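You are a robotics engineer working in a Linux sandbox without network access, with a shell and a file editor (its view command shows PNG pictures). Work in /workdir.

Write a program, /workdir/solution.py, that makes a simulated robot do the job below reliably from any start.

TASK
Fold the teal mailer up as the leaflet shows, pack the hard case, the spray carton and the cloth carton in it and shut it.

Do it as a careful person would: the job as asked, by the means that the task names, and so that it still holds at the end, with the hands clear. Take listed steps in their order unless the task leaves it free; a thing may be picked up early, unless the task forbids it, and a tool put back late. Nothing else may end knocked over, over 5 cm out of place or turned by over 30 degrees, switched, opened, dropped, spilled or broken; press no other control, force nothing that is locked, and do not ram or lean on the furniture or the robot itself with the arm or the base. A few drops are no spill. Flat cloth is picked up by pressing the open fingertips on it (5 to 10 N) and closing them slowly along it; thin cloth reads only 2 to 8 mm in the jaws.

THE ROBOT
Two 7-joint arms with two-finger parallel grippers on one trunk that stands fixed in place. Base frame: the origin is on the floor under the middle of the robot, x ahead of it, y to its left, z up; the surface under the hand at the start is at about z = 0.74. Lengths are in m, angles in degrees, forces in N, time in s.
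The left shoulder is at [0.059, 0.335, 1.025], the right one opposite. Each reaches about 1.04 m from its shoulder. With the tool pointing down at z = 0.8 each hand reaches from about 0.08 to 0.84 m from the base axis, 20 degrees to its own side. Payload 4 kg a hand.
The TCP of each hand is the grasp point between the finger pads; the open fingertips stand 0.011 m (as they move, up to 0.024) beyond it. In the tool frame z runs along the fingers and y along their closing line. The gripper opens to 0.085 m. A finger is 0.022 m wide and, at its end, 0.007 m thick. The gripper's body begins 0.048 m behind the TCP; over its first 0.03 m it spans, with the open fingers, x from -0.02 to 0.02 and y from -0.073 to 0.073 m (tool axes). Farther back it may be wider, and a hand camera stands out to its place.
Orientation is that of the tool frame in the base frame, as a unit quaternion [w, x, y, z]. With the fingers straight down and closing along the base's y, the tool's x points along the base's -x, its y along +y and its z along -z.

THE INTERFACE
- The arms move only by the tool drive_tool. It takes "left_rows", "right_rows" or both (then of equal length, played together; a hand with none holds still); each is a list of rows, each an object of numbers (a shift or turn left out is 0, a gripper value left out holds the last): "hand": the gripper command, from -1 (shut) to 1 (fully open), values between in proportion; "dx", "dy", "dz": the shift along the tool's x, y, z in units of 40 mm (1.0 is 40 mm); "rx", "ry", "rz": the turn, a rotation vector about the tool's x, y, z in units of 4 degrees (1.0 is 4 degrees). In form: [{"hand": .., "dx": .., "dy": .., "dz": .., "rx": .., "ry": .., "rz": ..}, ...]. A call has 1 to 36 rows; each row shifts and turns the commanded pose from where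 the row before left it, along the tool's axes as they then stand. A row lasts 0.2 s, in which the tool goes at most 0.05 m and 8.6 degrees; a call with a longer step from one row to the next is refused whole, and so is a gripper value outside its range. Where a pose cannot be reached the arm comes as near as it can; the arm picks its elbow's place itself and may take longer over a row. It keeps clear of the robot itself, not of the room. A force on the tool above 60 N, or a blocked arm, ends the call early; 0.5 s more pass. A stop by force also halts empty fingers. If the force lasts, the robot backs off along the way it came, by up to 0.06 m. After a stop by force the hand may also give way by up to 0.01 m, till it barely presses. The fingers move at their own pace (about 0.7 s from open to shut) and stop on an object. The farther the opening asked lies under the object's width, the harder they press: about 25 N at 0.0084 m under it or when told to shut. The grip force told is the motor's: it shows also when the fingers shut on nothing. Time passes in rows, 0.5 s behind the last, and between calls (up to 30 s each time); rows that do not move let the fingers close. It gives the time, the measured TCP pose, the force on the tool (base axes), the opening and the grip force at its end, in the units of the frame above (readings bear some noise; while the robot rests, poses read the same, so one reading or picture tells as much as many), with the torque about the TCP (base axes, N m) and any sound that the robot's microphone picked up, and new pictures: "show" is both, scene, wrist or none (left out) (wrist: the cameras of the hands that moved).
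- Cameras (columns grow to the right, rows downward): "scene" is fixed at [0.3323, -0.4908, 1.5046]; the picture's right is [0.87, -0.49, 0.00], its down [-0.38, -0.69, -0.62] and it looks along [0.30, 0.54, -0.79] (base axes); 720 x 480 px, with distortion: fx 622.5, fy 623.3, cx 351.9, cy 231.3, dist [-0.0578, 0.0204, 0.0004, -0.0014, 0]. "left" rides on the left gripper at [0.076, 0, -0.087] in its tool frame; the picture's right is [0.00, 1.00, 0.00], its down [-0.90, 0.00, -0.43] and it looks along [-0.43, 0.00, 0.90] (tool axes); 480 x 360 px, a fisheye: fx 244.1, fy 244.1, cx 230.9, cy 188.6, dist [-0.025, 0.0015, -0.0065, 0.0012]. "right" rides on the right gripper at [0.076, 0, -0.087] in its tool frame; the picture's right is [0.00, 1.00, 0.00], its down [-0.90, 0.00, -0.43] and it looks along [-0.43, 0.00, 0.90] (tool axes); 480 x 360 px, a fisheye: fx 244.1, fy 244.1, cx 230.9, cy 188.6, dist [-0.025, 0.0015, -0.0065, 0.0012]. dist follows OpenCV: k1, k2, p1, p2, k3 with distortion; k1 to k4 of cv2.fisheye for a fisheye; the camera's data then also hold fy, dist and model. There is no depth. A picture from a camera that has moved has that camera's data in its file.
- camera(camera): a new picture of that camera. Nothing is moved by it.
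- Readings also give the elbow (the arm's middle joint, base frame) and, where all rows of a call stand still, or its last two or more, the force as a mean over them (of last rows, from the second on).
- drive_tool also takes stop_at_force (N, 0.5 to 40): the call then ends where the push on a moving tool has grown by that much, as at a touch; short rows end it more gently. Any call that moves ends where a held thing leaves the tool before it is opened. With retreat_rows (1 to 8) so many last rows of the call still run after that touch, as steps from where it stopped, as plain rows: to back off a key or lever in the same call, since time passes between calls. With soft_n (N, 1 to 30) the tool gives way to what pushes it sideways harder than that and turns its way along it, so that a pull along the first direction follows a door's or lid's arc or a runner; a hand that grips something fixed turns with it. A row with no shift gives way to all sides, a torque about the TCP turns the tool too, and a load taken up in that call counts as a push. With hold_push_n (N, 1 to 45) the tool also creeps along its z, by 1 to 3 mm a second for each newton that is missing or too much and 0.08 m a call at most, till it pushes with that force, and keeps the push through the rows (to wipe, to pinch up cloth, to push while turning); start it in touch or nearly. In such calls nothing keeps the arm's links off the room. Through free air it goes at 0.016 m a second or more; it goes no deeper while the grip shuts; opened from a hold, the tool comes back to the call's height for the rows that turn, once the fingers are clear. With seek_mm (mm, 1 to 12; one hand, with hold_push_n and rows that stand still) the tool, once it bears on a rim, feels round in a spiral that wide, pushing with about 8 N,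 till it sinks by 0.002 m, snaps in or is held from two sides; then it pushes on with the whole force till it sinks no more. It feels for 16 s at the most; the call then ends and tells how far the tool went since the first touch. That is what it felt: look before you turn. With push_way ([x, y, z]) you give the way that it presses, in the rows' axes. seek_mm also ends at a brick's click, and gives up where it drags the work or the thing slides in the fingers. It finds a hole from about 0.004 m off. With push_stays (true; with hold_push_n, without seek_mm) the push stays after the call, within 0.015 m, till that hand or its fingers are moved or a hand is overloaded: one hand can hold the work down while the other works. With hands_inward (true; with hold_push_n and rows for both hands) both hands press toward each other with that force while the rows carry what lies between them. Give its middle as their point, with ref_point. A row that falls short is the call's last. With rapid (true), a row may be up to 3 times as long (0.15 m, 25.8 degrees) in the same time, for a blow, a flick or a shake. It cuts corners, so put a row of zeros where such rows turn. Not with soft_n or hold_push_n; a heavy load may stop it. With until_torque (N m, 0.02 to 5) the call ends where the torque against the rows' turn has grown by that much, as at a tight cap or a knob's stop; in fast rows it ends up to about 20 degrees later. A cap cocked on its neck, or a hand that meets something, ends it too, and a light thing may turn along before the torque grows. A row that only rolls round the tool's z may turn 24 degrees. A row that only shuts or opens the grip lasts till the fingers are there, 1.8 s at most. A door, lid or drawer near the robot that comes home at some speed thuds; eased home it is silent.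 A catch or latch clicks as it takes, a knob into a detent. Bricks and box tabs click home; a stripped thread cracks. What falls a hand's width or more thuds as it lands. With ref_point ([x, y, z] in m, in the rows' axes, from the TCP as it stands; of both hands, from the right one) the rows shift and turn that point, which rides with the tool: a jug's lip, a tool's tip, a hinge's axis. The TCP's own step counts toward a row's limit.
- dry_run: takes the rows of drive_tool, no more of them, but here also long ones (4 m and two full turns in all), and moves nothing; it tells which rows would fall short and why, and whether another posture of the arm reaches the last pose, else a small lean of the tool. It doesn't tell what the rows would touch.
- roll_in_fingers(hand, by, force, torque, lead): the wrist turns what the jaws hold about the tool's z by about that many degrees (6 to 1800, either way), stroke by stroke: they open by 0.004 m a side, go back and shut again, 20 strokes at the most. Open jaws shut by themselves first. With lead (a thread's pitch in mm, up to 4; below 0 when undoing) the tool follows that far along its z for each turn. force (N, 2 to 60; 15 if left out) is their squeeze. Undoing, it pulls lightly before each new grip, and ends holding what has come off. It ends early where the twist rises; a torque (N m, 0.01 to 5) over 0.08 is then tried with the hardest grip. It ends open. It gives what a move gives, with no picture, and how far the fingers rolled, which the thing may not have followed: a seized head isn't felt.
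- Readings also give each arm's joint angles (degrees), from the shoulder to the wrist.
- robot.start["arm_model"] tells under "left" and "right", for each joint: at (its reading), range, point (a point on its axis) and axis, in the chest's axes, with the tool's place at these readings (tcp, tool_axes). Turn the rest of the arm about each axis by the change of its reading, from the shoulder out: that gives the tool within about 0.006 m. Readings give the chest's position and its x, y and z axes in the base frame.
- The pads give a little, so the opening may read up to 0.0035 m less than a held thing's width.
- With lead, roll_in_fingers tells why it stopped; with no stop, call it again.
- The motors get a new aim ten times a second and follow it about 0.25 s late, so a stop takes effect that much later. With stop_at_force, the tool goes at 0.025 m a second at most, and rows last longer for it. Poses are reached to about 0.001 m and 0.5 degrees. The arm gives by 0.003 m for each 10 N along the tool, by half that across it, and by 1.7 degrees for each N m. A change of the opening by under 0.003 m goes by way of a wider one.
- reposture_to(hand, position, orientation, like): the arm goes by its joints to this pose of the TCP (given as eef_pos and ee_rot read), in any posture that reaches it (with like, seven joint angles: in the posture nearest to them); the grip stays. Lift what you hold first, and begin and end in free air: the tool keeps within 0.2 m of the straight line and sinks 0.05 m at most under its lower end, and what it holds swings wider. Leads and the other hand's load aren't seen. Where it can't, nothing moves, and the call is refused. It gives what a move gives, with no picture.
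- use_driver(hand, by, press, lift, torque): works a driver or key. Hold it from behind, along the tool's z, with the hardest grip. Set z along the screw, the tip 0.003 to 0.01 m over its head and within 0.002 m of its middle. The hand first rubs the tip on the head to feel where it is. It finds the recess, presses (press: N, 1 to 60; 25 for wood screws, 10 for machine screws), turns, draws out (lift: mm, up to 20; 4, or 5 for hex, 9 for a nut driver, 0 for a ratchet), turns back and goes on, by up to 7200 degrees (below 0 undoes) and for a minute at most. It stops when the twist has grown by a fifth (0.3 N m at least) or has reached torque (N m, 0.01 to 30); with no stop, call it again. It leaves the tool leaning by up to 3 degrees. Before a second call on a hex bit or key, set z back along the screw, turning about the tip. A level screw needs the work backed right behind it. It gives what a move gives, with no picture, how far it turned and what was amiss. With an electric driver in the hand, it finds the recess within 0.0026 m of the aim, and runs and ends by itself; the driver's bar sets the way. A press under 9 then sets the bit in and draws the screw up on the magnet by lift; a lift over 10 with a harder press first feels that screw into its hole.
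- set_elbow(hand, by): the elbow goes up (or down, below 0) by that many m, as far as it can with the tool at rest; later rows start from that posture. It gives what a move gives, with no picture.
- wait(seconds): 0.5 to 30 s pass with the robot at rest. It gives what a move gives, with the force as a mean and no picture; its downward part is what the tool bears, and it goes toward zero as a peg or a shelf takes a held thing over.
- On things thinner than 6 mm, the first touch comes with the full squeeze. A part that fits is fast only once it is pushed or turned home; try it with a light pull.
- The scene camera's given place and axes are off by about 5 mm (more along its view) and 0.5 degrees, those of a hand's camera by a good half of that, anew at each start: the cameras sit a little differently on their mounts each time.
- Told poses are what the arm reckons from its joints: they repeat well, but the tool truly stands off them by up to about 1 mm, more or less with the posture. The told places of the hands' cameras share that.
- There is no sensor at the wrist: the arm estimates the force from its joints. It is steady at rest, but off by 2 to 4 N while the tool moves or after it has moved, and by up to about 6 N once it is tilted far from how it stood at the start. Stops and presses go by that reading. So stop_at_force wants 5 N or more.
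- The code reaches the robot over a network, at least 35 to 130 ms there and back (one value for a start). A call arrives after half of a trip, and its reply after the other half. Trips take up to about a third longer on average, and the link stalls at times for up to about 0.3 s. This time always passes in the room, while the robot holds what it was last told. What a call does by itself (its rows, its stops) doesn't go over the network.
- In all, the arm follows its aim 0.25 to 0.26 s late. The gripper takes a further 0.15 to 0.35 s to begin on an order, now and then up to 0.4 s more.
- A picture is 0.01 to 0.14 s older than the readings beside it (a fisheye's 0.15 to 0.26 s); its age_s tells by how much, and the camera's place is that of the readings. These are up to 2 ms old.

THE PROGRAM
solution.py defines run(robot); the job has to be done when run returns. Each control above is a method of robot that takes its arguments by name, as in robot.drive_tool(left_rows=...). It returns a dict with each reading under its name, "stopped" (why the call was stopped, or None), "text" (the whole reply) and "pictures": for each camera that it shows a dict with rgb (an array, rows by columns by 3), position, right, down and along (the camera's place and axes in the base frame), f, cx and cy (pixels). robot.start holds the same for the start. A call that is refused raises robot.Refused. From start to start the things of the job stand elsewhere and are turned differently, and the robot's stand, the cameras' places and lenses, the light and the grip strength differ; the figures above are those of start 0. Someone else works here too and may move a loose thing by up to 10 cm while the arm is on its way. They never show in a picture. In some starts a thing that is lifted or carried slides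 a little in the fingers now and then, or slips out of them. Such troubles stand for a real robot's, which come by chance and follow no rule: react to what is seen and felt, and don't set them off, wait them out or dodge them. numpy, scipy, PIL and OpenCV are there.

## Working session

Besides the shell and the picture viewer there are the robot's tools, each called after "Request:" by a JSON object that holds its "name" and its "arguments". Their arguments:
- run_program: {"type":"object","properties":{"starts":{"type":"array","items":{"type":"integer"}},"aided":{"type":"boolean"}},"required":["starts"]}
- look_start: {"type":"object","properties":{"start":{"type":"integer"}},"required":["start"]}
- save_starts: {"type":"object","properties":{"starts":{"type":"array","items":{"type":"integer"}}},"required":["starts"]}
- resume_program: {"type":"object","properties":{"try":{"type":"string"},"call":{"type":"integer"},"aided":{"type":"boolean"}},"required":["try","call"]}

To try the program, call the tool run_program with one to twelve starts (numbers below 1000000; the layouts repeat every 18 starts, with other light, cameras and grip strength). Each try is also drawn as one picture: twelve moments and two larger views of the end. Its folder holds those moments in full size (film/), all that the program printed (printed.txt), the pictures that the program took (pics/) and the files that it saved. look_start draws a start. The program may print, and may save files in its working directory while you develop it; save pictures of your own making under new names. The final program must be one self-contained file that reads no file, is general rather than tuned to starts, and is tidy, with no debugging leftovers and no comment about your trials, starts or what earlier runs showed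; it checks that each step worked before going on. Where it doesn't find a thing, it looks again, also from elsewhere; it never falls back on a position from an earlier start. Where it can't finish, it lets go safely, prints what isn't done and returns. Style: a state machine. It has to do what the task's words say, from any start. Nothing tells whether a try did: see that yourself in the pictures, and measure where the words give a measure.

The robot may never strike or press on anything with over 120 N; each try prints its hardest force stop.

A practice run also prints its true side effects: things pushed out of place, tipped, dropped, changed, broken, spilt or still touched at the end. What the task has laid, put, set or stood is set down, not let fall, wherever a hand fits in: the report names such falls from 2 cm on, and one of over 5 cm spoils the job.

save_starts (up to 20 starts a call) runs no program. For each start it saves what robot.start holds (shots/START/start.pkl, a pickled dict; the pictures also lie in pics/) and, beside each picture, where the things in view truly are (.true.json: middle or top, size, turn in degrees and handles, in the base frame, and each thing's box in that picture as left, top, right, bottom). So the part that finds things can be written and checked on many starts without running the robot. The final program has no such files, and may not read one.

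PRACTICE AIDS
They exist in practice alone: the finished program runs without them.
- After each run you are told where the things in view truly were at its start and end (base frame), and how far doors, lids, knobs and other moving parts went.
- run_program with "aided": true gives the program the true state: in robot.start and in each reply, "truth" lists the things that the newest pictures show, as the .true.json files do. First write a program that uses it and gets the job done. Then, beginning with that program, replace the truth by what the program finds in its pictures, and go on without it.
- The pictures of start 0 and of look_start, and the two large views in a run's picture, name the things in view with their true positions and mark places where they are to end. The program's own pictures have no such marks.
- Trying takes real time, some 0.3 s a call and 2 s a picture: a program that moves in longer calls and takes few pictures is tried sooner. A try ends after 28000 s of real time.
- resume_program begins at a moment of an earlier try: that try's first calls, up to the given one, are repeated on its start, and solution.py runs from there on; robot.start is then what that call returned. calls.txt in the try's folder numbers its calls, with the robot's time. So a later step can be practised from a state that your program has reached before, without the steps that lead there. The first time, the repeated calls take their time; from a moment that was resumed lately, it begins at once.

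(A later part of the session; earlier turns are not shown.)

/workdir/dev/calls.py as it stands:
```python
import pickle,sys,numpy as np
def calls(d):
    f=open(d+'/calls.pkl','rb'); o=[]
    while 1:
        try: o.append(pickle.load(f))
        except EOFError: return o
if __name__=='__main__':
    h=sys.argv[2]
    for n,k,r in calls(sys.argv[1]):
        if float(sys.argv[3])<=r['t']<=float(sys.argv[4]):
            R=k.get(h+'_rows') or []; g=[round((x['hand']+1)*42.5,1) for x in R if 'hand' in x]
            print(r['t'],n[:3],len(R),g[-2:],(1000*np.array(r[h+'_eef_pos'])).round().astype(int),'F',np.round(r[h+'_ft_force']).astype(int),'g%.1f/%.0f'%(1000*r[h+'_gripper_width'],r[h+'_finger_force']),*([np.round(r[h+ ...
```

Request:
{"name": "run_program", "arguments": {"starts": [22,28,35,44,50,49,34,37]}}

```text
start 22: the program ran to its end; ended at 878 s after 304 calls; force stops 0; side effects: none; picture: runs/070_start22/film.png
truly, at the start (base frame, m): teal mailer middle [0.486, 0.003, 0.741], turned 53.0 degrees; hard case middle [0.612, 0.363, 0.757], turned -33.0 degrees; teal mailer inside top [0.483, 0.006, 0.743], turned 53.0 degrees; spray carton middle [0.53, -0.212, 0.751], turned -151.0 degrees; cloth carton middle [0.372, -0.318, 0.749], turned 178.0 degrees; teal mailer right back ear middle [0.493, 0.155, 0.741], turned to 0.0 degrees (shut 90.0, open 0.0); teal mailer right outer wall middle [0.568, 0.11, 0.741], turned to -0.0 degrees (shut 90.0, open 0.0); teal mailer right wall top middle [0.589, 0.138, 0.741], turned to 0.0 degrees (shut 90.0, open 0.0); teal mailer right inner wall middle [0.61, 0.165, 0.741], turned to 0.0 degrees (shut 90.0, open 0.0); teal mailer right lid wing middle [0.417, 0.201, 0.741],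 turned to 0.0 degrees (shut 90.0, open 0.0); hand nut middle [0.523, -0.49, 0.878], turned -90.0 degrees; clamp flange middle [0.523, -0.49, 0.859], turned -90.0 degrees; teal mailer back wall middle [0.416, 0.057, 0.741], turned to -0.0 degrees (shut 90.0, open 0.0); teal mailer right front ear middle [0.631, 0.05, 0.741], turned to -0.0 degrees (shut 90.0, open 0.0); new wheel middle [0.523, -0.49, 0.84], turned -90.0 degrees; teal mailer lid middle [0.348, 0.109, 0.741], turned to -0.0 degrees (shut 90.0, open 0.0)
truly, at the end (base frame, m): teal mailer right wall top middle [0.453, -0.116, 0.805], turned to 89.4 degrees (shut 90.0, open 0.0); teal mailer left wall top middle [0.466, 0.084, 0.805], turned to 90.1 degrees (shut 90.0, open 0.0); teal mailer right lid wing middle [0.454, -0.107, 0.779], turned to 91.7 degrees (shut 90.0, open 0.0); teal mailer right outer wall middle [0.452, -0.119, 0.773], turned to 89.6 degrees (shut 90.0, open 0.0); teal mailer right inner wall middle [0.453, -0.112, 0.774], turned to 90.0 degrees (shut 90.0, open 0.0); teal mailer left lid wing middle [0.467, 0.075, 0.779], turned to 92.1 degrees (shut 90.0, open 0.0); teal mailer left outer wall middle [0.466, 0.088, 0.773], turned to 89.6 degrees (shut 90.0, open 0.0); teal mailer left inner wall middle [0.466, 0.081, 0.774], turned to 89.3 degrees (shut 90.0, open 0.0); teal mailer lid middle [0.46, -0.016, 0.802], turned to 91.2 degrees (shut 90.0, open 0.0); teal mailer front wall middle [0.403, -0.012, 0.773], turned to 89.2 degrees (shut 90.0, open 0.0); teal mailer tuck flap middle [0.406, -0.012, 0.772], turned to 88.4 degrees (shut 90.0, open 0.0); hand nut middle [0.523, -0.49, 0.878], turned -90.0 degrees; teal mailer back wall middle [0.515, -0.019, 0.773], turned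 to 91.2 degrees (shut 90.0, open 0.0); clamp flange middle [0.523, -0.49, 0.859], turned -90.0 degrees; worn wheel middle [0.578, -0.345, 0.754], turned -50.0 degrees; new wheel middle [0.523, -0.49, 0.84], turned -90.0 degrees
truly, parts that move: teal mailer right back ear turns from 90 (shut) to 0 (open) degrees: 0 at the start, -77.3 to 156.2 on the way, 89.5 at the end; teal mailer right outer wall turns from 90 (shut) to 0 (open) degrees: -0 at the start, -0 to 90.4 on the way, 89.6 at the end; teal mailer right wall top turns from 90 (shut) to 0 (open) degrees: 0 at the start, 0 to 99.3 on the way, 89.4 at the end; teal mailer right inner wall turns from 90 (shut) to 0 (open) degrees: 0 at the start, 0 to 99.8 on the way, 90 at the end; teal mailer right lid wing turns from 90 (shut) to 0 (open) degrees: 0 at the start, 0 to 155.2 on the way, 91.7 at the end; teal mailer back wall turns from 90 (shut) to 0 (open) degrees: -0 at the start, -0.3 to 161.9 on the way, 91.2 at the end; teal mailer right front ear turns from 90 (shut) to 0 (open) degrees: -0 at the start, -2.9 to 150.4 on the way, 89.5 at the end; teal mailer lid turns from 90 (shut) to 0 (open) degrees: -0 at the start, -60.6 to 91.2 on the way, 91.2 at the end
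The mailer is folded, packed and shut.

start 28: the program ran to its end; ended at 984 s after 340 calls; force stops 0; side effects: none; picture: runs/070_start28/film.png
truly, at the start (base frame, m): teal mailer middle [0.321, 0.066, 0.741], turned -90.0 degrees; hard case middle [0.456, 0.385, 0.757], turned -30.0 degrees; teal mailer inside top [0.325, 0.066, 0.743], turned -90.0 degrees; spray carton middle [0.386, -0.3, 0.751], turned 152.0 degrees; cloth carton middle [0.566, -0.203, 0.749], turned 58.0 degrees; teal mailer left lid wing middle [0.496, 0.182, 0.741], turned to 0.0 degrees (shut 90.0, open 0.0); teal mailer left back ear middle [0.407, 0.191, 0.741], turned to 0.0 degrees (shut 90.0, open 0.0); teal mailer lid middle [0.496, 0.067, 0.741], turned to -0.0 degrees (shut 90.0, open 0.0); teal mailer left wall top middle [0.32, 0.236, 0.741], turned to 0.0 degrees (shut 90.0, open 0.0); teal mailer left outer wall middle [0.321, 0.201, 0.741], turned to -0.0 degrees (shut 90.0, open 0.0); teal mailer tuck flap middle [0.579, 0.067, 0.741], turned to -0.0 degrees (shut 90.0, open 0.0); teal mailer back wall middle [0.41, 0.066, 0.741], turned to -0.0 degrees (shut 90.0, open 0.0); teal mailer left inner wall middle [0.32, 0.27, 0.741], turned to 0.0 degrees (shut 90.0, open 0.0); teal mailer right back ear middle [0.409, -0.059, 0.741], turned to 0.0 degrees (shut 90.0, open 0.0); teal mailer right lid wing middle [0.497, -0.049, 0.741], turned to 0.0 degrees (shut 90.0, open 0.0); teal mailer right inner wall middle [0.323, -0.138, 0.741], turned to 0.0 degrees (shut 90.0, open 0.0)
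truly, at the end (base frame, m): teal mailer right wall top middle [0.435, -0.119, 0.805], turned to 89.8 degrees (shut 90.0, open 0.0); teal mailer left wall top middle [0.467, 0.079, 0.804], turned to 90.6 degrees (shut 90.0, open 0.0); teal mailer right lid wing middle [0.437, -0.11, 0.779], turned to 92.1 degrees (shut 90.0, open 0.0); teal mailer right outer wall middle [0.435, -0.122, 0.773], turned to 89.6 degrees (shut 90.0, open 0.0); teal mailer right inner wall middle [0.436, -0.115, 0.774], turned to 89.5 degrees (shut 90.0, open 0.0); teal mailer left lid wing middle [0.466, 0.07, 0.779], turned to 92.8 degrees (shut 90.0, open 0.0); teal mailer left outer wall middle [0.468, 0.083, 0.773], turned to 89.6 degrees (shut 90.0, open 0.0); teal mailer left inner wall middle [0.466, 0.076, 0.773], turned to 88.8 degrees (shut 90.0, open 0.0); teal mailer lid middle [0.451, -0.02, 0.802], turned to 91.2 degrees (shut 90.0, open 0.0); hand nut middle [0.473, -0.49, 0.878], turned -90.0 degrees; teal mailer front wall middle [0.394, -0.01, 0.773], turned to 87.2 degrees (shut 90.0, open 0.0); teal mailer tuck flap middle [0.398, -0.011, 0.772], turned to 88.4 degrees (shut 90.0, open 0.0); clamp flange middle [0.473, -0.49, 0.859], turned -90.0 degrees; worn wheel middle [0.528, -0.345, 0.754], turned -50.0 degrees; teal mailer back wall middle [0.506, -0.028, 0.773], turned to 91.2 degrees (shut 90.0, open 0.0); new wheel middle [0.473, -0.49, 0.84], turned -90.0 degrees
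truly, parts that move: teal mailer left lid wing turns from 90 (shut) to 0 (open) degrees: 0 at the start, 0 to 159.2 on the way, 92.8 at the end; teal mailer left back ear turns from 90 (shut) to 0 (open) degrees: 0 at the start, -78.2 to 154.7 on the way, 89.5 at the end; teal mailer lid turns from 90 (shut) to 0 (open) degrees: -0 at the start, -61.1 to 91.2 on the way, 91.2 at the end; teal mailer left wall top turns from 90 (shut) to 0 (open) degrees: 0 at the start, -0.7 to 98.5 on the way, 90.6 at the end; teal mailer left outer wall turns from 90 (shut) to 0 (open) degrees: -0 at the start, -2.5 to 90.4 on the way, 89.6 at the end; teal mailer tuck flap turns from 90 (shut) to 0 (open) degrees: -0 at the start, -0 to 130.2 on the way, 88.4 at the end; teal mailer back wall turns from 90 (shut) to 0 (open) degrees: -0 at the start, -0.4 to 162.2 on the way, 91.2 at the end; teal mailer left inner wall turns from 90 (shut) to 0 (open) degrees: 0 at the start, -0.4 to 98.6 on the way, 88.8 at the end
Trouble while laying the blank straight: the spray carton is not in the fingers
Trouble while shutting the lid: the lid does not go down
The mailer is folded, packed and shut.

start 35: the program ran to its end; ended at 918 s after 314 calls; force stops 0; side effects: none; picture: runs/070_start35/film.png
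truly, at the start (base frame, m): teal mailer middle [0.615, 0.119, 0.741], turned 72.0 degrees; hard case middle [0.48, 0.388, 0.757], turned 149.0 degrees; teal mailer inside top [0.611, 0.12, 0.743], turned 72.0 degrees; spray carton middle [0.44, -0.133, 0.751], turned 76.0 degrees; cloth carton middle [0.475, -0.269, 0.749], turned 27.0 degrees; teal mailer right lid wing middle [0.484, 0.282, 0.741], turned to 0.0 degrees (shut 90.0, open 0.0); teal mailer lid middle [0.449, 0.172, 0.741], turned to -0.0 degrees (shut 90.0, open 0.0); teal mailer right back ear middle [0.571, 0.265, 0.741], turned to 0.0 degrees (shut 90.0, open 0.0); teal mailer back wall middle [0.531, 0.146, 0.741], turned to -0.0 degrees (shut 90.0, open 0.0); teal mailer tuck flap middle [0.37, 0.197, 0.741], turned to -0.0 degrees (shut 90.0, open 0.0); teal mailer left inner wall middle [0.553, -0.075, 0.741], turned to 0.0 degrees (shut 90.0, open 0.0); teal mailer left wall top middle [0.564, -0.043, 0.741], turned to 0.0 degrees (shut 90.0, open 0.0); teal mailer left back ear middle [0.495, 0.027, 0.741], turned to 0.0 degrees (shut 90.0, open 0.0); teal mailer right outer wall middle [0.656, 0.248, 0.741], turned to -0.0 degrees (shut 90.0, open 0.0); teal mailer left outer wall middle [0.574, -0.009, 0.741], turned to -0.0 degrees (shut 90.0, open 0.0); teal mailer left lid wing middle [0.414, 0.063, 0.741], turned to 0.0 degrees (shut 90.0, open 0.0)
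truly, at the end (base frame, m): teal mailer right wall top middle [0.458, -0.103, 0.805], turned to 88.4 degrees (shut 90.0, open 0.0); teal mailer left wall top middle [0.471, 0.097, 0.805], turned to 86.1 degrees (shut 90.0, open 0.0); teal mailer right front ear middle [0.424, -0.1, 0.774], turned to 89.7 degrees (shut 90.0, open 0.0); teal mailer right lid wing middle [0.459, -0.094, 0.779], turned to 92.3 degrees (shut 90.0, open 0.0); teal mailer right outer wall middle [0.457, -0.106, 0.773], turned to 89.6 degrees (shut 90.0, open 0.0); teal mailer left front ear middle [0.437, 0.1, 0.774], turned to 89.5 degrees (shut 90.0, open 0.0); teal mailer right inner wall middle [0.458, -0.099, 0.774], turned to 90.9 degrees (shut 90.0, open 0.0); teal mailer left outer wall middle [0.472, 0.101, 0.773], turned to 89.6 degrees (shut 90.0, open 0.0); teal mailer left lid wing middle [0.472, 0.087, 0.779], turned to 94.2 degrees (shut 90.0, open 0.0); teal mailer left inner wall middle [0.471, 0.094, 0.774], turned to 93.2 degrees (shut 90.0, open 0.0); teal mailer lid middle [0.465, -0.003, 0.802], turned to 91.2 degrees (shut 90.0, open 0.0); hand nut middle [0.573, -0.44, 0.878], turned -90.0 degrees; teal mailer front wall middle [0.406, 0.001, 0.773], turned to 85.1 degrees (shut 90.0, open 0.0); teal mailer tuck flap middle [0.411, 0.001, 0.772], turned to 88.3 degrees (shut 90.0, open 0.0); clamp flange middle [0.573, -0.44, 0.859], turned -90.0 degrees; teal mailer back wall middle [0.52, -0.006, 0.773], turned to 91.2 degrees (shut 90.0, open 0.0)
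truly, parts that move: teal mailer right lid wing turns from 90 (shut) to 0 (open) degrees: 0 at the start, 0 to 155.6 on the way, 92.3 at the end; teal mailer lid turns from 90 (shut) to 0 (open) degrees: -0 at the start, -60.5 to 91.2 on the way, 91.2 at the end; teal mailer right back ear turns from 90 (shut) to 0 (open) degrees: 0 at the start, -77.5 to 155.9 on the way, 89.5 at the end; teal mailer back wall turns from 90 (shut) to 0 (open) degrees: -0 at the start, -0.3 to 162 on the way, 91.2 at the end; teal mailer tuck flap turns from 90 (shut) to 0 (open) degrees: -0 at the start, -0 to 122.5 on the way, 88.3 at the end; teal mailer left inner wall turns from 90 (shut) to 0 (open) degrees: 0 at the start, 0 to 101.5 on the way, 93.2 at the end; teal mailer left wall top turns from 90 (shut) to 0 (open) degrees: 0 at the start, -0.8 to 99.2 on the way, 86.1 at the end; teal mailer left back ear turns from 90 (shut) to 0 (open) degrees: 0 at the start, -77.5 to 156.8 on the way, 90 at the end
Trouble while laying the blank straight: the cloth carton is not in the fingers
The mailer is folded, packed and shut.

start 44: the program ran to its end; ended at 1227 s after 416 calls; force stops 0; side effects: none; picture: runs/070_start44/film.png
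truly, at the start (base frame, m): teal mailer middle [0.54, 0.03, 0.741], turned 85.0 degrees; hard case middle [0.524, 0.355, 0.757], turned -43.0 degrees; teal mailer inside top [0.536, 0.03, 0.743], turned 85.0 degrees; spray carton middle [0.367, -0.225, 0.751], turned -17.0 degrees; cloth carton middle [0.38, -0.148, 0.749], turned 149.0 degrees; teal mailer right inner wall middle [0.558, 0.233, 0.741], turned to 0.0 degrees (shut 90.0, open 0.0); teal mailer right wall top middle [0.555, 0.199, 0.741], turned to 0.0 degrees (shut 90.0, open 0.0); teal mailer right back ear middle [0.465, 0.162, 0.741], turned to 0.0 degrees (shut 90.0, open 0.0); teal mailer right outer wall middle [0.552, 0.164, 0.741], turned to -0.0 degrees (shut 90.0, open 0.0); hand nut middle [0.523, -0.49, 0.878], turned -90.0 degrees; teal mailer right lid wing middle [0.376, 0.16, 0.741], turned to 0.0 degrees (shut 90.0, open 0.0); clamp flange middle [0.523, -0.49, 0.859], turned -90.0 degrees; teal mailer left inner wall middle [0.523, -0.173, 0.741], turned to 0.0 degrees (shut 90.0, open 0.0); teal mailer right front ear middle [0.637, 0.147, 0.741], turned to -0.0 degrees (shut 90.0, open 0.0); new wheel middle [0.523, -0.49, 0.84], turned -90.0 degrees; teal mailer left wall top middle [0.526, -0.139, 0.741], turned to 0.0 degrees (shut 90.0, open 0.0)
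truly, at the end (base frame, m): teal mailer middle [0.423, -0.017, 0.741], turned -94.0 degrees; teal mailer left wall top middle [0.429, 0.083, 0.805], turned to 89.7 degrees (shut 90.0, open 0.0); teal mailer lid middle [0.423, -0.017, 0.811], turned to 81.7 degrees (shut 90.0, open 0.0); teal mailer tuck flap middle [0.368, -0.014, 0.79], turned to 95.1 degrees (shut 90.0, open 0.0); teal mailer left lid wing middle [0.426, 0.074, 0.788], turned to 91.5 degrees (shut 90.0, open 0.0); teal mailer right wall top middle [0.416, -0.117, 0.805], turned to 87.6 degrees (shut 90.0, open 0.0); teal mailer left outer wall middle [0.429, 0.086, 0.773], turned to 89.6 degrees (shut 90.0, open 0.0); teal mailer front wall middle [0.363, -0.014, 0.773], turned to 84.2 degrees (shut 90.0, open 0.0); teal mailer left front ear middle [0.395, 0.085, 0.774], turned to 89.5 degrees (shut 90.0, open 0.0); teal mailer right lid wing middle [0.414, -0.109, 0.788], turned to 90.2 degrees (shut 90.0, open 0.0); teal mailer right inner wall middle [0.416, -0.114, 0.774], turned to 91.8 degrees (shut 90.0, open 0.0); teal mailer right outer wall middle [0.416, -0.121, 0.773], turned to 89.6 degrees (shut 90.0, open 0.0); teal mailer back wall middle [0.478, -0.021, 0.773], turned to 91.2 degrees (shut 90.0, open 0.0)
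truly, parts that move: teal mailer right inner wall turns from 90 (shut) to 0 (open) degrees: 0 at the start, 0 to 99.2 on the way, 91.8 at the end; teal mailer right wall top turns from 90 (shut) to 0 (open) degrees: 0 at the start, 0 to 99.2 on the way, 87.6 at the end; teal mailer right back ear turns from 90 (shut) to 0 (open) degrees: 0 at the start, -77.3 to 151.9 on the way, 89.5 at the end; teal mailer right outer wall turns from 90 (shut) to 0 (open) degrees: -0 at the start, -0 to 90.4 on the way, 89.6 at the end; teal mailer right lid wing turns from 90 (shut) to 0 (open) degrees: 0 at the start, 0 to 152.7 on the way, 90.2 at the end; teal mailer left inner wall turns from 90 (shut) to 0 (open) degrees: 0 at the start, 0 to 98.8 on the way, 89.7 at the end; teal mailer right front ear turns from 90 (shut) to 0 (open) degrees: -0 at the start, -2.3 to 152.8 on the way, 89.5 at the end; teal mailer left wall top turns from 90 (shut) to 0 (open) degrees: 0 at the start, -0.6 to 98.6 on the way, 89.7 at the end
Trouble while shutting the lid: the lid does not go down
Trouble while shutting the lid: the lid does not go down
Trouble while shutting the lid: the lid does not go down
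Trouble while shutting the lid: the lid does not go down
Trouble while shutting the lid: the lid does not go down
Trouble while shutting the lid: the lid does not go down
Trouble while shutting the lid: the lid does not go down
Not done: shutting the lid

start 50: the program ran to its end; ended at 898 s after 305 calls; force stops 0; side effects: none; picture: runs/070_start50/film.png
truly, at the start (base frame, m): teal mailer middle [0.525, 0.166, 0.741], turned -78.0 degrees; hard case middle [0.482, 0.447, 0.757], turned 176.0 degrees; teal mailer inside top [0.529, 0.167, 0.743], turned -78.0 degrees; spray carton middle [0.42, -0.156, 0.751], turned -73.0 degrees; cloth carton middle [0.614, -0.134, 0.749], turned -151.0 degrees; teal mailer left outer wall middle [0.497, 0.298, 0.741], turned to -0.0 degrees (shut 90.0, open 0.0); teal mailer left front ear middle [0.415, 0.271, 0.741], turned to -0.0 degrees (shut 90.0, open 0.0); teal mailer left wall top middle [0.49, 0.332, 0.741], turned to 0.0 degrees (shut 90.0, open 0.0); teal mailer left inner wall middle [0.483, 0.366, 0.741], turned to 0.0 degrees (shut 90.0, open 0.0); teal mailer left back ear middle [0.584, 0.306, 0.741], turned to 0.0 degrees (shut 90.0, open 0.0); teal mailer front wall middle [0.439, 0.148, 0.741], turned to 0.0 degrees (shut 90.0, open 0.0); teal mailer right front ear middle [0.465, 0.026, 0.741], turned to -0.0 degrees (shut 90.0, open 0.0); teal mailer right inner wall middle [0.566, -0.034, 0.741], turned to 0.0 degrees (shut 90.0, open 0.0); teal mailer back wall middle [0.611, 0.184, 0.741], turned to -0.0 degrees (shut 90.0, open 0.0); teal mailer right wall top middle [0.559, 0.0, 0.741], turned to 0.0 degrees (shut 90.0, open 0.0); teal mailer right outer wall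 middle [0.552, 0.034, 0.741], turned to -0.0 degrees (shut 90.0, open 0.0)
truly, at the end (base frame, m): teal mailer middle [0.444, 0.0, 0.741], turned -100.0 degrees; teal mailer right wall top middle [0.427, -0.099, 0.805], turned to 89.4 degrees (shut 90.0, open 0.0); teal mailer left wall top middle [0.462, 0.098, 0.805], turned to 87.9 degrees (shut 90.0, open 0.0); teal mailer right outer wall middle [0.427, -0.102, 0.773], turned to 89.6 degrees (shut 90.0, open 0.0); teal mailer right lid wing middle [0.43, -0.09, 0.779], turned to 92.9 degrees (shut 90.0, open 0.0); teal mailer right inner wall middle [0.428, -0.095, 0.774], turned to 89.9 degrees (shut 90.0, open 0.0); teal mailer left lid wing middle [0.461, 0.089, 0.779], turned to 92.6 degrees (shut 90.0, open 0.0); teal mailer left outer wall middle [0.462, 0.102, 0.773], turned to 89.6 degrees (shut 90.0, open 0.0); teal mailer left inner wall middle [0.461, 0.095, 0.774], turned to 91.4 degrees (shut 90.0, open 0.0); teal mailer lid middle [0.445, 0.0, 0.802], turned to 91.2 degrees (shut 90.0, open 0.0); teal mailer front wall middle [0.388, 0.01, 0.773], turned to 89.2 degrees (shut 90.0, open 0.0); teal mailer tuck flap middle [0.391, 0.009, 0.772], turned to 88.4 degrees (shut 90.0, open 0.0); hand nut middle [0.573, -0.44, 0.878], turned -90.0 degrees; teal mailer back wall middle [0.499, -0.01, 0.773], turned to 91.2 degrees (shut 90.0, open 0.0); clamp flange middle [0.573, -0.44, 0.859], turned -90.0 degrees; new wheel middle [0.573, -0.44, 0.84], turned -90.0 degrees
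truly, parts that move: teal mailer left outer wall turns from 90 (shut) to 0 (open) degrees: -0 at the start, -1.9 to 90.4 on the way, 89.6 at the end; teal mailer left front ear turns from 90 (shut) to 0 (open) degrees: -0 at the start, -0 to 151.6 on the way, 89.5 at the end; teal mailer left wall top turns from 90 (shut) to 0 (open) degrees: 0 at the start, -0.7 to 99.4 on the way, 87.9 at the end; teal mailer left inner wall turns from 90 (shut) to 0 (open) degrees: 0 at the start, 0 to 100.9 on the way, 91.4 at the end; teal mailer left back ear turns from 90 (shut) to 0 (open) degrees: 0 at the start, -76.9 to 154.6 on the way, 90 at the end; teal mailer front wall turns from 90 (shut) to 0 (open) degrees: 0 at the start, -3.1 to 89.8 on the way, 89.2 at the end; teal mailer right front ear turns from 90 (shut) to 0 (open) degrees: -0 at the start, -3 to 151.3 on the way, 89.5 at the end; teal mailer right inner wall turns from 90 (shut) to 0 (open) degrees: 0 at the start, 0 to 99.5 on the way, 89.9 at the end
Trouble while shutting the lid: the lid does not go down
The mailer is folded, packed and shut.

start 49: the program ran to its end; ended at 1041 s after 361 calls; force stops 0; side effects: none; picture: runs/070_start49/film.png
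truly, at the start (base frame, m): teal mailer middle [0.484, 0.073, 0.741], turned -61.0 degrees; hard case middle [0.417, 0.335, 0.757], turned 170.0 degrees; teal mailer inside top [0.488, 0.075, 0.743], turned -61.0 degrees; spray carton middle [0.382, -0.279, 0.751], turned 108.0 degrees; cloth carton middle [0.366, -0.146, 0.749], turned -139.0 degrees; teal mailer right front ear middle [0.47, -0.078, 0.741], turned to -0.0 degrees (shut 90.0, open 0.0); teal mailer left outer wall middle [0.418, 0.191, 0.741], turned to -0.0 degrees (shut 90.0, open 0.0); teal mailer left wall top middle [0.401, 0.221, 0.741], turned to 0.0 degrees (shut 90.0, open 0.0); teal mailer left front ear middle [0.348, 0.14, 0.741], turned to -0.0 degrees (shut 90.0, open 0.0); teal mailer left back ear middle [0.499, 0.224, 0.741], turned to 0.0 degrees (shut 90.0, open 0.0); teal mailer left inner wall middle [0.385, 0.251, 0.741], turned to 0.0 degrees (shut 90.0, open 0.0); teal mailer right wall top middle [0.567, -0.075, 0.741], turned to 0.0 degrees (shut 90.0, open 0.0); teal mailer right outer wall middle [0.55, -0.045, 0.741], turned to -0.0 degrees (shut 90.0, open 0.0); teal mailer right inner wall middle [0.584, -0.105, 0.741], turned to 0.0 degrees (shut 90.0, open 0.0); teal mailer front wall middle [0.408, 0.03, 0.741], turned to 0.0 degrees (shut 90.0, open 0.0); teal mailer back wall middle [0.561, 0.116, 0.741], turned to -0.0 degrees (shut 90.0, open 0.0)
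truly, at the end (base frame, m): teal mailer right wall top middle [0.425, -0.115, 0.805], turned to 89.4 degrees (shut 90.0, open 0.0); teal mailer left wall top middle [0.457, 0.082, 0.805], turned to 90.3 degrees (shut 90.0, open 0.0); teal mailer right lid wing middle [0.428, -0.106, 0.779], turned to 93.6 degrees (shut 90.0, open 0.0); teal mailer right outer wall middle [0.425, -0.119, 0.773], turned to 89.6 degrees (shut 90.0, open 0.0); teal mailer right inner wall middle [0.426, -0.112, 0.774], turned to 90.0 degrees (shut 90.0, open 0.0); teal mailer left lid wing middle [0.457, 0.073, 0.779], turned to 93.4 degrees (shut 90.0, open 0.0); teal mailer left outer wall middle [0.458, 0.086, 0.773], turned to 89.6 degrees (shut 90.0, open 0.0); teal mailer left inner wall middle [0.457, 0.079, 0.773], turned to 89.0 degrees (shut 90.0, open 0.0); teal mailer lid middle [0.442, -0.016, 0.802], turned to 91.2 degrees (shut 90.0, open 0.0); teal mailer front wall middle [0.383, -0.007, 0.773], turned to 85.4 degrees (shut 90.0, open 0.0); teal mailer tuck flap middle [0.388, -0.008, 0.772], turned to 88.3 degrees (shut 90.0, open 0.0); teal mailer back wall middle [0.496, -0.025, 0.773], turned to 91.2 degrees (shut 90.0, open 0.0); hand nut middle [0.523, -0.49, 0.878], turned -90.0 degrees; clamp flange middle [0.523, -0.49, 0.859], turned -90.0 degrees; worn wheel middle [0.578, -0.345, 0.754], turned -50.0 degrees; new wheel middle [0.523, -0.49, 0.84], turned -90.0 degrees
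truly, parts that move: teal mailer right front ear turns from 90 (shut) to 0 (open) degrees: -0 at the start, -0.9 to 153.9 on the way, 89.5 at the end; teal mailer left outer wall turns from 90 (shut) to 0 (open) degrees: -0 at the start, -1.9 to 90.4 on the way, 89.6 at the end; teal mailer left wall top turns from 90 (shut) to 0 (open) degrees: 0 at the start, -0.6 to 98.4 on the way, 90.3 at the end; teal mailer left front ear turns from 90 (shut) to 0 (open) degrees: -0 at the start, -0 to 151.7 on the way, 89.5 at the end; teal mailer left back ear turns from 90 (shut) to 0 (open) degrees: 0 at the start, -77.3 to 157.4 on the way, 90 at the end; teal mailer left inner wall turns from 90 (shut) to 0 (open) degrees: 0 at the start, 0 to 98.6 on the way, 89 at the end; teal mailer right wall top turns from 90 (shut) to 0 (open) degrees: 0 at the start, 0 to 99.1 on the way, 89.4 at the end; teal mailer right outer wall turns from 90 (shut) to 0 (open) degrees: -0 at the start, -0 to 90.4 on the way, 89.6 at the end
Trouble while shutting the lid: the lid does not go down
Trouble while shutting the lid: the lid does not go down
The mailer is folded, packed and shut.

start 34: the program ran to its end; ended at 977 s after 339 calls; force stops 0; side effects: none; picture: runs/070_start34/film.png
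truly, at the start (base frame, m): teal mailer middle [0.515, 0.161, 0.741], turned 143.0 degrees; hard case middle [0.468, 0.368, 0.757], turned 6.0 degrees; teal mailer inside top [0.513, 0.158, 0.743], turned 143.0 degrees; spray carton middle [0.383, -0.205, 0.751], turned -109.0 degrees; cloth carton middle [0.503, -0.199, 0.749], turned -42.0 degrees; teal mailer front wall middle [0.568, 0.231, 0.741], turned to 0.0 degrees (shut 90.0, open 0.0); teal mailer right front ear middle [0.467, 0.305, 0.741], turned to -0.0 degrees (shut 90.0, open 0.0); teal mailer right outer wall middle [0.407, 0.241, 0.741], turned to -0.0 degrees (shut 90.0, open 0.0); teal mailer right wall top middle [0.379, 0.262, 0.741], turned to 0.0 degrees (shut 90.0, open 0.0); teal mailer left front ear middle [0.667, 0.156, 0.741], turned to -0.0 degrees (shut 90.0, open 0.0); teal mailer left lid wing middle [0.504, -0.048, 0.741], turned to 0.0 degrees (shut 90.0, open 0.0); teal mailer right inner wall middle [0.351, 0.283, 0.741], turned to 0.0 degrees (shut 90.0, open 0.0); teal mailer back wall middle [0.463, 0.09, 0.741], turned to -0.0 degrees (shut 90.0, open 0.0); teal mailer left outer wall middle [0.624, 0.08, 0.741], turned to -0.0 degrees (shut 90.0, open 0.0); teal mailer right back ear middle [0.363, 0.166, 0.741], turned to 0.0 degrees (shut 90.0, open 0.0); teal mailer left back ear middle [0.564, 0.017, 0.741], turned to 0.0 degrees (shut 90.0, open 0.0)
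truly, at the end (base frame, m): teal mailer right wall top middle [0.447, -0.117, 0.805], turned to 90.2 degrees (shut 90.0, open 0.0); teal mailer left wall top middle [0.467, 0.082, 0.804], turned to 90.7 degrees (shut 90.0, open 0.0); teal mailer right lid wing middle [0.449, -0.109, 0.779], turned to 90.2 degrees (shut 90.0, open 0.0); teal mailer right outer wall middle [0.447, -0.12, 0.773], turned to 89.6 degrees (shut 90.0, open 0.0); teal mailer right inner wall middle [0.448, -0.113, 0.774], turned to 89.2 degrees (shut 90.0, open 0.0); teal mailer left lid wing middle [0.467, 0.074, 0.779], turned to 91.4 degrees (shut 90.0, open 0.0); teal mailer left outer wall middle [0.467, 0.086, 0.773], turned to 89.6 degrees (shut 90.0, open 0.0); teal mailer left inner wall middle [0.466, 0.079, 0.773], turned to 88.6 degrees (shut 90.0, open 0.0); teal mailer lid middle [0.457, -0.017, 0.802], turned to 91.2 degrees (shut 90.0, open 0.0); teal mailer front wall middle [0.4, -0.012, 0.773], turned to 88.1 degrees (shut 90.0, open 0.0); teal mailer tuck flap middle [0.403, -0.012, 0.772], turned to 88.4 degrees (shut 90.0, open 0.0); hand nut middle [0.523, -0.49, 0.878], turned -90.0 degrees; teal mailer back wall middle [0.512, -0.023, 0.773], turned to 91.2 degrees (shut 90.0, open 0.0); clamp flange middle [0.523, -0.49, 0.859], turned -90.0 degrees; worn wheel middle [0.578, -0.345, 0.754], turned -50.0 degrees; new wheel middle [0.523, -0.49, 0.84], turned -90.0 degrees
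truly, parts that move: teal mailer front wall turns from 90 (shut) to 0 (open) degrees: 0 at the start, -3.4 to 89.7 on the way, 88.1 at the end; teal mailer right front ear turns from 90 (shut) to 0 (open) degrees: -0 at the start, -1.9 to 152.5 on the way, 89.5 at the end; teal mailer right outer wall turns from 90 (shut) to 0 (open) degrees: -0 at the start, -0 to 90.4 on the way, 89.6 at the end; teal mailer right wall top turns from 90 (shut) to 0 (open) degrees: 0 at the start, 0 to 99.2 on the way, 90.2 at the end; teal mailer left front ear turns from 90 (shut) to 0 (open) degrees: -0 at the start, -0 to 153.2 on the way, 89.5 at the end; teal mailer left lid wing turns from 90 (shut) to 0 (open) degrees: 0 at the start, 0 to 159.1 on the way, 91.4 at the end; teal mailer right inner wall turns from 90 (shut) to 0 (open) degrees: 0 at the start, 0 to 99.4 on the way, 89.2 at the end; teal mailer back wall turns from 90 (shut) to 0 (open) degrees: -0 at the start, -0.5 to 162.1 on the way, 91.2 at the end
The mailer is folded, packed and shut.

start 37: the program ran to its end; ended at 995 s after 347 calls; force stops 0; side effects: none; picture: runs/070_start37/film.png
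truly, at the start (base frame, m): teal mailer middle [0.423, 0.081, 0.741], turned -90.0 degrees; hard case middle [0.364, 0.371, 0.757], turned 36.0 degrees; teal mailer inside top [0.427, 0.081, 0.743], turned -90.0 degrees; spray carton middle [0.346, -0.208, 0.751], turned -154.0 degrees; cloth carton middle [0.519, -0.213, 0.749], turned -80.0 degrees; teal mailer left back ear middle [0.51, 0.206, 0.741], turned to 0.0 degrees (shut 90.0, open 0.0); teal mailer right inner wall middle [0.423, -0.123, 0.741], turned to 0.0 degrees (shut 90.0, open 0.0); teal mailer left outer wall middle [0.424, 0.216, 0.741], turned to -0.0 degrees (shut 90.0, open 0.0); teal mailer left wall top middle [0.424, 0.251, 0.741], turned to 0.0 degrees (shut 90.0, open 0.0); teal mailer right wall top middle [0.423, -0.089, 0.741], turned to 0.0 degrees (shut 90.0, open 0.0); teal mailer right back ear middle [0.51, -0.044, 0.741], turned to 0.0 degrees (shut 90.0, open 0.0); teal mailer left lid wing middle [0.598, 0.196, 0.741], turned to 0.0 degrees (shut 90.0, open 0.0); teal mailer left inner wall middle [0.424, 0.285, 0.741], turned to 0.0 degrees (shut 90.0, open 0.0); teal mailer right outer wall middle [0.423, -0.054, 0.741], turned to -0.0 degrees (shut 90.0, open 0.0); teal mailer right lid wing middle [0.598, -0.035, 0.741], turned to 0.0 degrees (shut 90.0, open 0.0); teal mailer back wall middle [0.512, 0.081, 0.741], turned to -0.0 degrees (shut 90.0, open 0.0)
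truly, at the end (base frame, m): teal mailer right wall top middle [0.419, -0.118, 0.805], turned to 89.0 degrees (shut 90.0, open 0.0); teal mailer left wall top middle [0.458, 0.078, 0.805], turned to 90.1 degrees (shut 90.0, open 0.0); teal mailer right lid wing middle [0.421, -0.11, 0.779], turned to 91.4 degrees (shut 90.0, open 0.0); teal mailer right outer wall middle [0.418, -0.121, 0.773], turned to 89.6 degrees (shut 90.0, open 0.0); teal mailer right inner wall middle [0.42, -0.114, 0.774], turned to 90.4 degrees (shut 90.0, open 0.0); teal mailer left lid wing middle [0.457, 0.069, 0.779], turned to 93.6 degrees (shut 90.0, open 0.0); teal mailer left outer wall middle [0.459, 0.082, 0.773], turned to 89.6 degrees (shut 90.0, open 0.0); teal mailer left inner wall middle [0.457, 0.075, 0.774], turned to 89.3 degrees (shut 90.0, open 0.0); teal mailer lid middle [0.439, -0.02, 0.802], turned to 91.2 degrees (shut 90.0, open 0.0); hand nut middle [0.473, -0.49, 0.878], turned -90.0 degrees; teal mailer front wall middle [0.382, -0.009, 0.773], turned to 87.5 degrees (shut 90.0, open 0.0); teal mailer tuck flap middle [0.386, -0.009, 0.772], turned to 88.4 degrees (shut 90.0, open 0.0); clamp flange middle [0.473, -0.49, 0.859], turned -90.0 degrees; worn wheel middle [0.528, -0.345, 0.754], turned -50.0 degrees; teal mailer back wall middle [0.493, -0.031, 0.773], turned to 91.2 degrees (shut 90.0, open 0.0); new wheel middle [0.473, -0.49, 0.84], turned -90.0 degrees
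truly, parts that move: teal mailer left back ear turns from 90 (shut) to 0 (open) degrees: 0 at the start, -77.8 to 156.7 on the way, 89.5 at the end; teal mailer right inner wall turns from 90 (shut) to 0 (open) degrees: 0 at the start, 0 to 99.5 on the way, 90.4 at the end; teal mailer left outer wall turns from 90 (shut) to 0 (open) degrees: -0 at the start, -1.4 to 90.4 on the way, 89.6 at the end; teal mailer left wall top turns from 90 (shut) to 0 (open) degrees: 0 at the start, -0.7 to 99.2 on the way, 90.1 at the end; teal mailer right wall top turns from 90 (shut) to 0 (open) degrees: 0 at the start, 0 to 99.3 on the way, 89 at the end; teal mailer right back ear turns from 90 (shut) to 0 (open) degrees: 0 at the start, -77.8 to 156.4 on the way, 89.5 at the end; teal mailer left lid wing turns from 90 (shut) to 0 (open) degrees: 0 at the start, 0 to 160.5 on the way, 93.6 at the end; teal mailer left inner wall turns from 90 (shut) to 0 (open) degrees: 0 at the start, 0 to 100 on the way, 89.3 at the end
Trouble while packing the cloth carton: the cloth carton is not in the fingers
Trouble while shutting the lid: the lid does not go down
The mailer is folded, packed and shut.
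```

```bash
cd /workdir && for s in 22 28 35 50 49 34 37; do echo "-- $s"; grep -B3 -A30 -m1 "shutting" runs/070_start$s/log.txt | grep -v "^==\|hard case" | sed 's/L e\[[-0-9,]*\] g0.0//; s/Trouble.*/TROUBLE/; s/  lid //; s/R e//' | tr '\n' '|' | tr -s ' ' | cut -c1-700; echo; done; echo "-- 44";  grep -B3 -A70 -m1 "shutting" runs/070_start44/log.txt | grep -v "^==" | sed 's/L e\[[-0-9,]*\] g0.0//; s/Trouble.*/TROUBLE/; s/  lid //; s/R e//' | tr '\n' '|' | tr -s ' '
```

```text
-- 22
 cloth carton s0.74 [-42.4 -20.3 -2. ]| | | [1,1,0] g55.1 | [0,3,0] g37.4 | [0,0,0] g37.4 | | | front pushed |look31 t878 q0.69 FW90 BW90 L81 TF88 y-16 yaw-94|The mailer is folded, packed and shut.|

-- 28
 cloth carton s0.66 [-42.2 -24.7 -2.5]| | | | [0,2,1] g37.2 | [-1,0,1] g36.9 | [-1,1,0] g71.3 | [-1,4,7] g72.8 |TROUBLE| trouble [-1,4,7] g72.8 |look32 t882 q0.76 FW85 BW90 L50 TF55 x450 yaw-94| reopened |look33 t918 q0.69 BW88 L11 TF72| | | [0,0,0] g54.2 | | | [1,0,0] g71.3 | [0,0,2] g71.3 | front pushed [0,1,1] g71.3 |look34 t984 q0.65 FW89 BW90 L81 TF88 y-20 yaw-99|The mailer is folded, packed and shut.|

-- 35
 cloth carton s0.71 [-41.1 -22.8 0.7]| [-2,0,1] g86.6 | [0,0,0] g64.4 | [0,2,0] g55.1 | [0,0,0] g38.5 | [-1,-1,0] g38.1 | | [-1,-1,1] g71.8 | front pushed [-1,0,1] g71.8 |look33 t918 q0.68 BW90 L82 TF87 x463 y-4 yaw-94|The mailer is folded, packed and shut.|

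-- 50
 cloth carton s0.70 [-41.1 -21.9 -2.2]| | [2,8,6] g72.8 |TROUBLE| trouble [2,8,6] g72.8 |look32 t834 q0.71 BW91 L8 x447 yaw-95| | [0,0,1] g64.1 | | [-1,0,1] g37.2 | [-1,-2,1] g36.7 | | [0,-1,2] g71.1 | front pushed [0,0,1] g71.1 |look33 t898 q0.76 L90 TF85 yaw-100|The mailer is folded, packed and shut.|

-- 49
 cloth carton s0.68 [-43.8 -24.4 -0.5]| | [2,9,5] g73.6 |TROUBLE| trouble [2,9,5] g73.6 |look33 t888 q0.68 BW93 L5 TF66 x443 y-11 yaw-93| | [2,6,5] g74.0 | [0,-1,1] g54.7 | [1,0,1] g36.4 | [0,-1,1] g37.2 | [0,2,0] g71.6 | [0,3,6] g74.0 |TROUBLE| trouble [0,3,6] g74.0 |look34 t933 q0.73 FW85 L47 TF58 x435 y-12 yaw-96| reopened |look35 t974 q0.72 BW84 L11 TF73|repose right 0.5 19 True close_lid| | | | [-1,1,1] g37.2 | [-1,0,1] g36.7 | [0,0,1] g71.2 | [0,0,1] g71.2 | front pushed [0,1,1] g71.2 |look36 t1041 q0.67 FW89 BW89 L81 TF89 x441 y-15 yaw-99|

-- 34
 cloth carton s0.71 [-41. -23. -3.]| | | [0,-1,0] g55.3 | [0,2,1] g37.5 | | | |look34 t977 q0.65 FW86 BW91 L81 TF87 y-17 yaw-95|The mailer is folded, packed and shut.|

-- 37
 cloth carton s0.66 [-41. -22.9 0.9]| | | | [0,3,1] g36.3 | | [1,13,11] g72.9 |TROUBLE| trouble [1,13,11] g72.9 |look34 t892 q0.74 FW84 BW92 L37 TF73 x438 yaw-96| reopened |look35 t930 q0.67 BW84 L9 TF75| | | [1,2,0] g54.4 | [1,2,0] g37.2 | [0,0,0] g37.2 | | |look36 t995 q0.65 FW89 BW90 L82 TF89 y-20 yaw-101|The mailer is folded, packed and shut.|

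-- 44
 cloth carton s0.71 [-41. -22. 1.]| hard case s0.77 [-2. 26. 1.]| | | | [-1,5,6] g52.3 |TROUBLE| trouble [-1,5,6] g52.3 |look32 t950 q0.68 BW92 L8 TF68 x424 yaw-92| [0,-5,-5] g86.2 | [2,-4,-6] g63.6 | [1,-5,-6] g51.9 | | | | [-1,7,10] g72.9 |TROUBLE| trouble [-1,7,10] g72.9 |look33 t997 q0.68 FW85 L76 TF90 x421|repose right None 15 True close_lid| | | | | | | [0,7,10] g72.9 |TROUBLE| trouble [0,7,10] g72.9 |look34 t1046 q0.66 | | | | | [1,0,2] g35.1 | | [1,7,10] g72.9 |TROUBLE| trouble [1,7,10] g72.9 |look35 t1096 q0.67 | | | | | [0,-1,3] g35.1 | | [0,6,10] g72.5 |TROUBLE| trouble [0,6,10] g72.5 |look36 t1142 q0.64 L78 TF95 y-17| | | | | | | [0,6,10] g72.9 |TROUBLE| trouble [0,6,10] g72.9 |look37 t1190 q0.65 TF90| | | | | [0,0,3] g35.5 | |
```

```bash
cd /workdir && python3 dev/calls.py runs/070_start50 right 806 826 q | cut -c1-170; python3 dev/calls.py runs/070_start44 right 918 945 q | cut -c1-170;  ls runs/070_start44/pics | tail -60 | grep png | tr '\n' ' '; python3 dev/lk.py runs/070_start44/look32.pkz runs/070_start44/look33.pkz | cut -c1-100
```

```text
806.5 dri 0 [] [ 412 -205 1023] F [ 2  1 -1] g0.0/21 [ -2  -1 -28 115  11  48 -32] -336  
808.3 dri 0 [] [ 412 -205 1023] F [1 2 0] g0.0/21 [ -2  -1 -28 115  11  48 -32] -336  
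811.0 dri 0 [] [ 412 -205 1023] F [1 2 0] g0.0/21 [ -2  -1 -28 115  11  48 -32] -336  
813.1 dri 7 [85.0] [ 487 -104 1008] F [1 1 1] g84.8/0 [ 16  29 -20  78  10  78 -82] -282  
815.1 dri 7 [] [562  -2 994] F [1 2 0] g84.8/0 [  19   53  -13   38  -10   99 -121] -225  
821.3 dri 28 [] [442  -6 888] F [2 1 3] g86.0/2 [  17   48  -16   73  -14   77 -118] -243  
823.8 dri 5 [63.0] [455 -11 888] F [11  0  6] g72.8/24 [  18   40  -16   84  -10   62 -118] -250  
918.4 dri 7 [] [560 -18 993] F [ 0 -1  0] g85.0/0 [  17   52  -16   41   -8   98 -120] -240  
925.1 dri 30 [] [438 -22 888] F [ 3 -1  4] g85.4/2 [  14   48  -19   76  -12   76 -119] -261  
927.8 dri 5 [63.0] [442 -24 884] F [ 0 -1  3] g62.8/1 [  16   40  -18   86   -9   61 -118] -262  stopped in row 5 (right hand): the held 
928.6 dri 1 [63.0] [442 -24 883] F [0 0 5] g63.2/2 [  15   40  -18   86  -10   62 -117] -264  
931.3 dri 5 [53.0] [441 -25 880] F [ 2 -2  2] g52.6/4 [  18   35  -17   95   -7   50 -118] -262  
932.5 dri 5 [35.0] [439 -24 877] F [-2  0  3] g56.9/1 [  22   30  -15  104   -4   36 -121] -257  stopped in row 2 (right hand): the held 
934.1 dri 4 [53.0, 35.0] [445 -24 883] F [ 4 -1 11] g52.3/41 [  24   27  -13  109   -2   29 -122] -257  stopped in row 2 (right hand): the held 
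935.6 dri 4 [35.0] [444 -24 883] F [10 -2 18] g52.3/41 [  25   27  -12  109   -2   29 -123] -255  
939.8 dri 8 [67.3] [ 438  -24 1002] F [0 0 1] g67.5/0 [  24   19  -13   94   -5   55 -122] -279  
940.7 dri 0 [] [ 438  -24 1001] F [ 0 -1  1] g67.5/0 [  24   19  -13   94   -5   55 -122] -279  
944.5 rep 0 [] [ 437  -24 1002] F [1 0 0] g67.5/0 [  24   19  -13   94   -5   55 -122] -279  
342_right.png 346_left.png 352_left.png 352_right.png 353_left.png 353_right.png 370_left.png 370_right.png 371_left.png 371_right.png 387_left.png 387_right.png 388_left.png 388_right.png 406_left.png 406_right.png 407_left.png 407_right.png 424_left.png 424_right.png 425_left.png 425_right.png 442_left.png 442_right.png 443_left.png 443_right.png 460_left.png 460_right.png 461_left.png 461_right.png 
```

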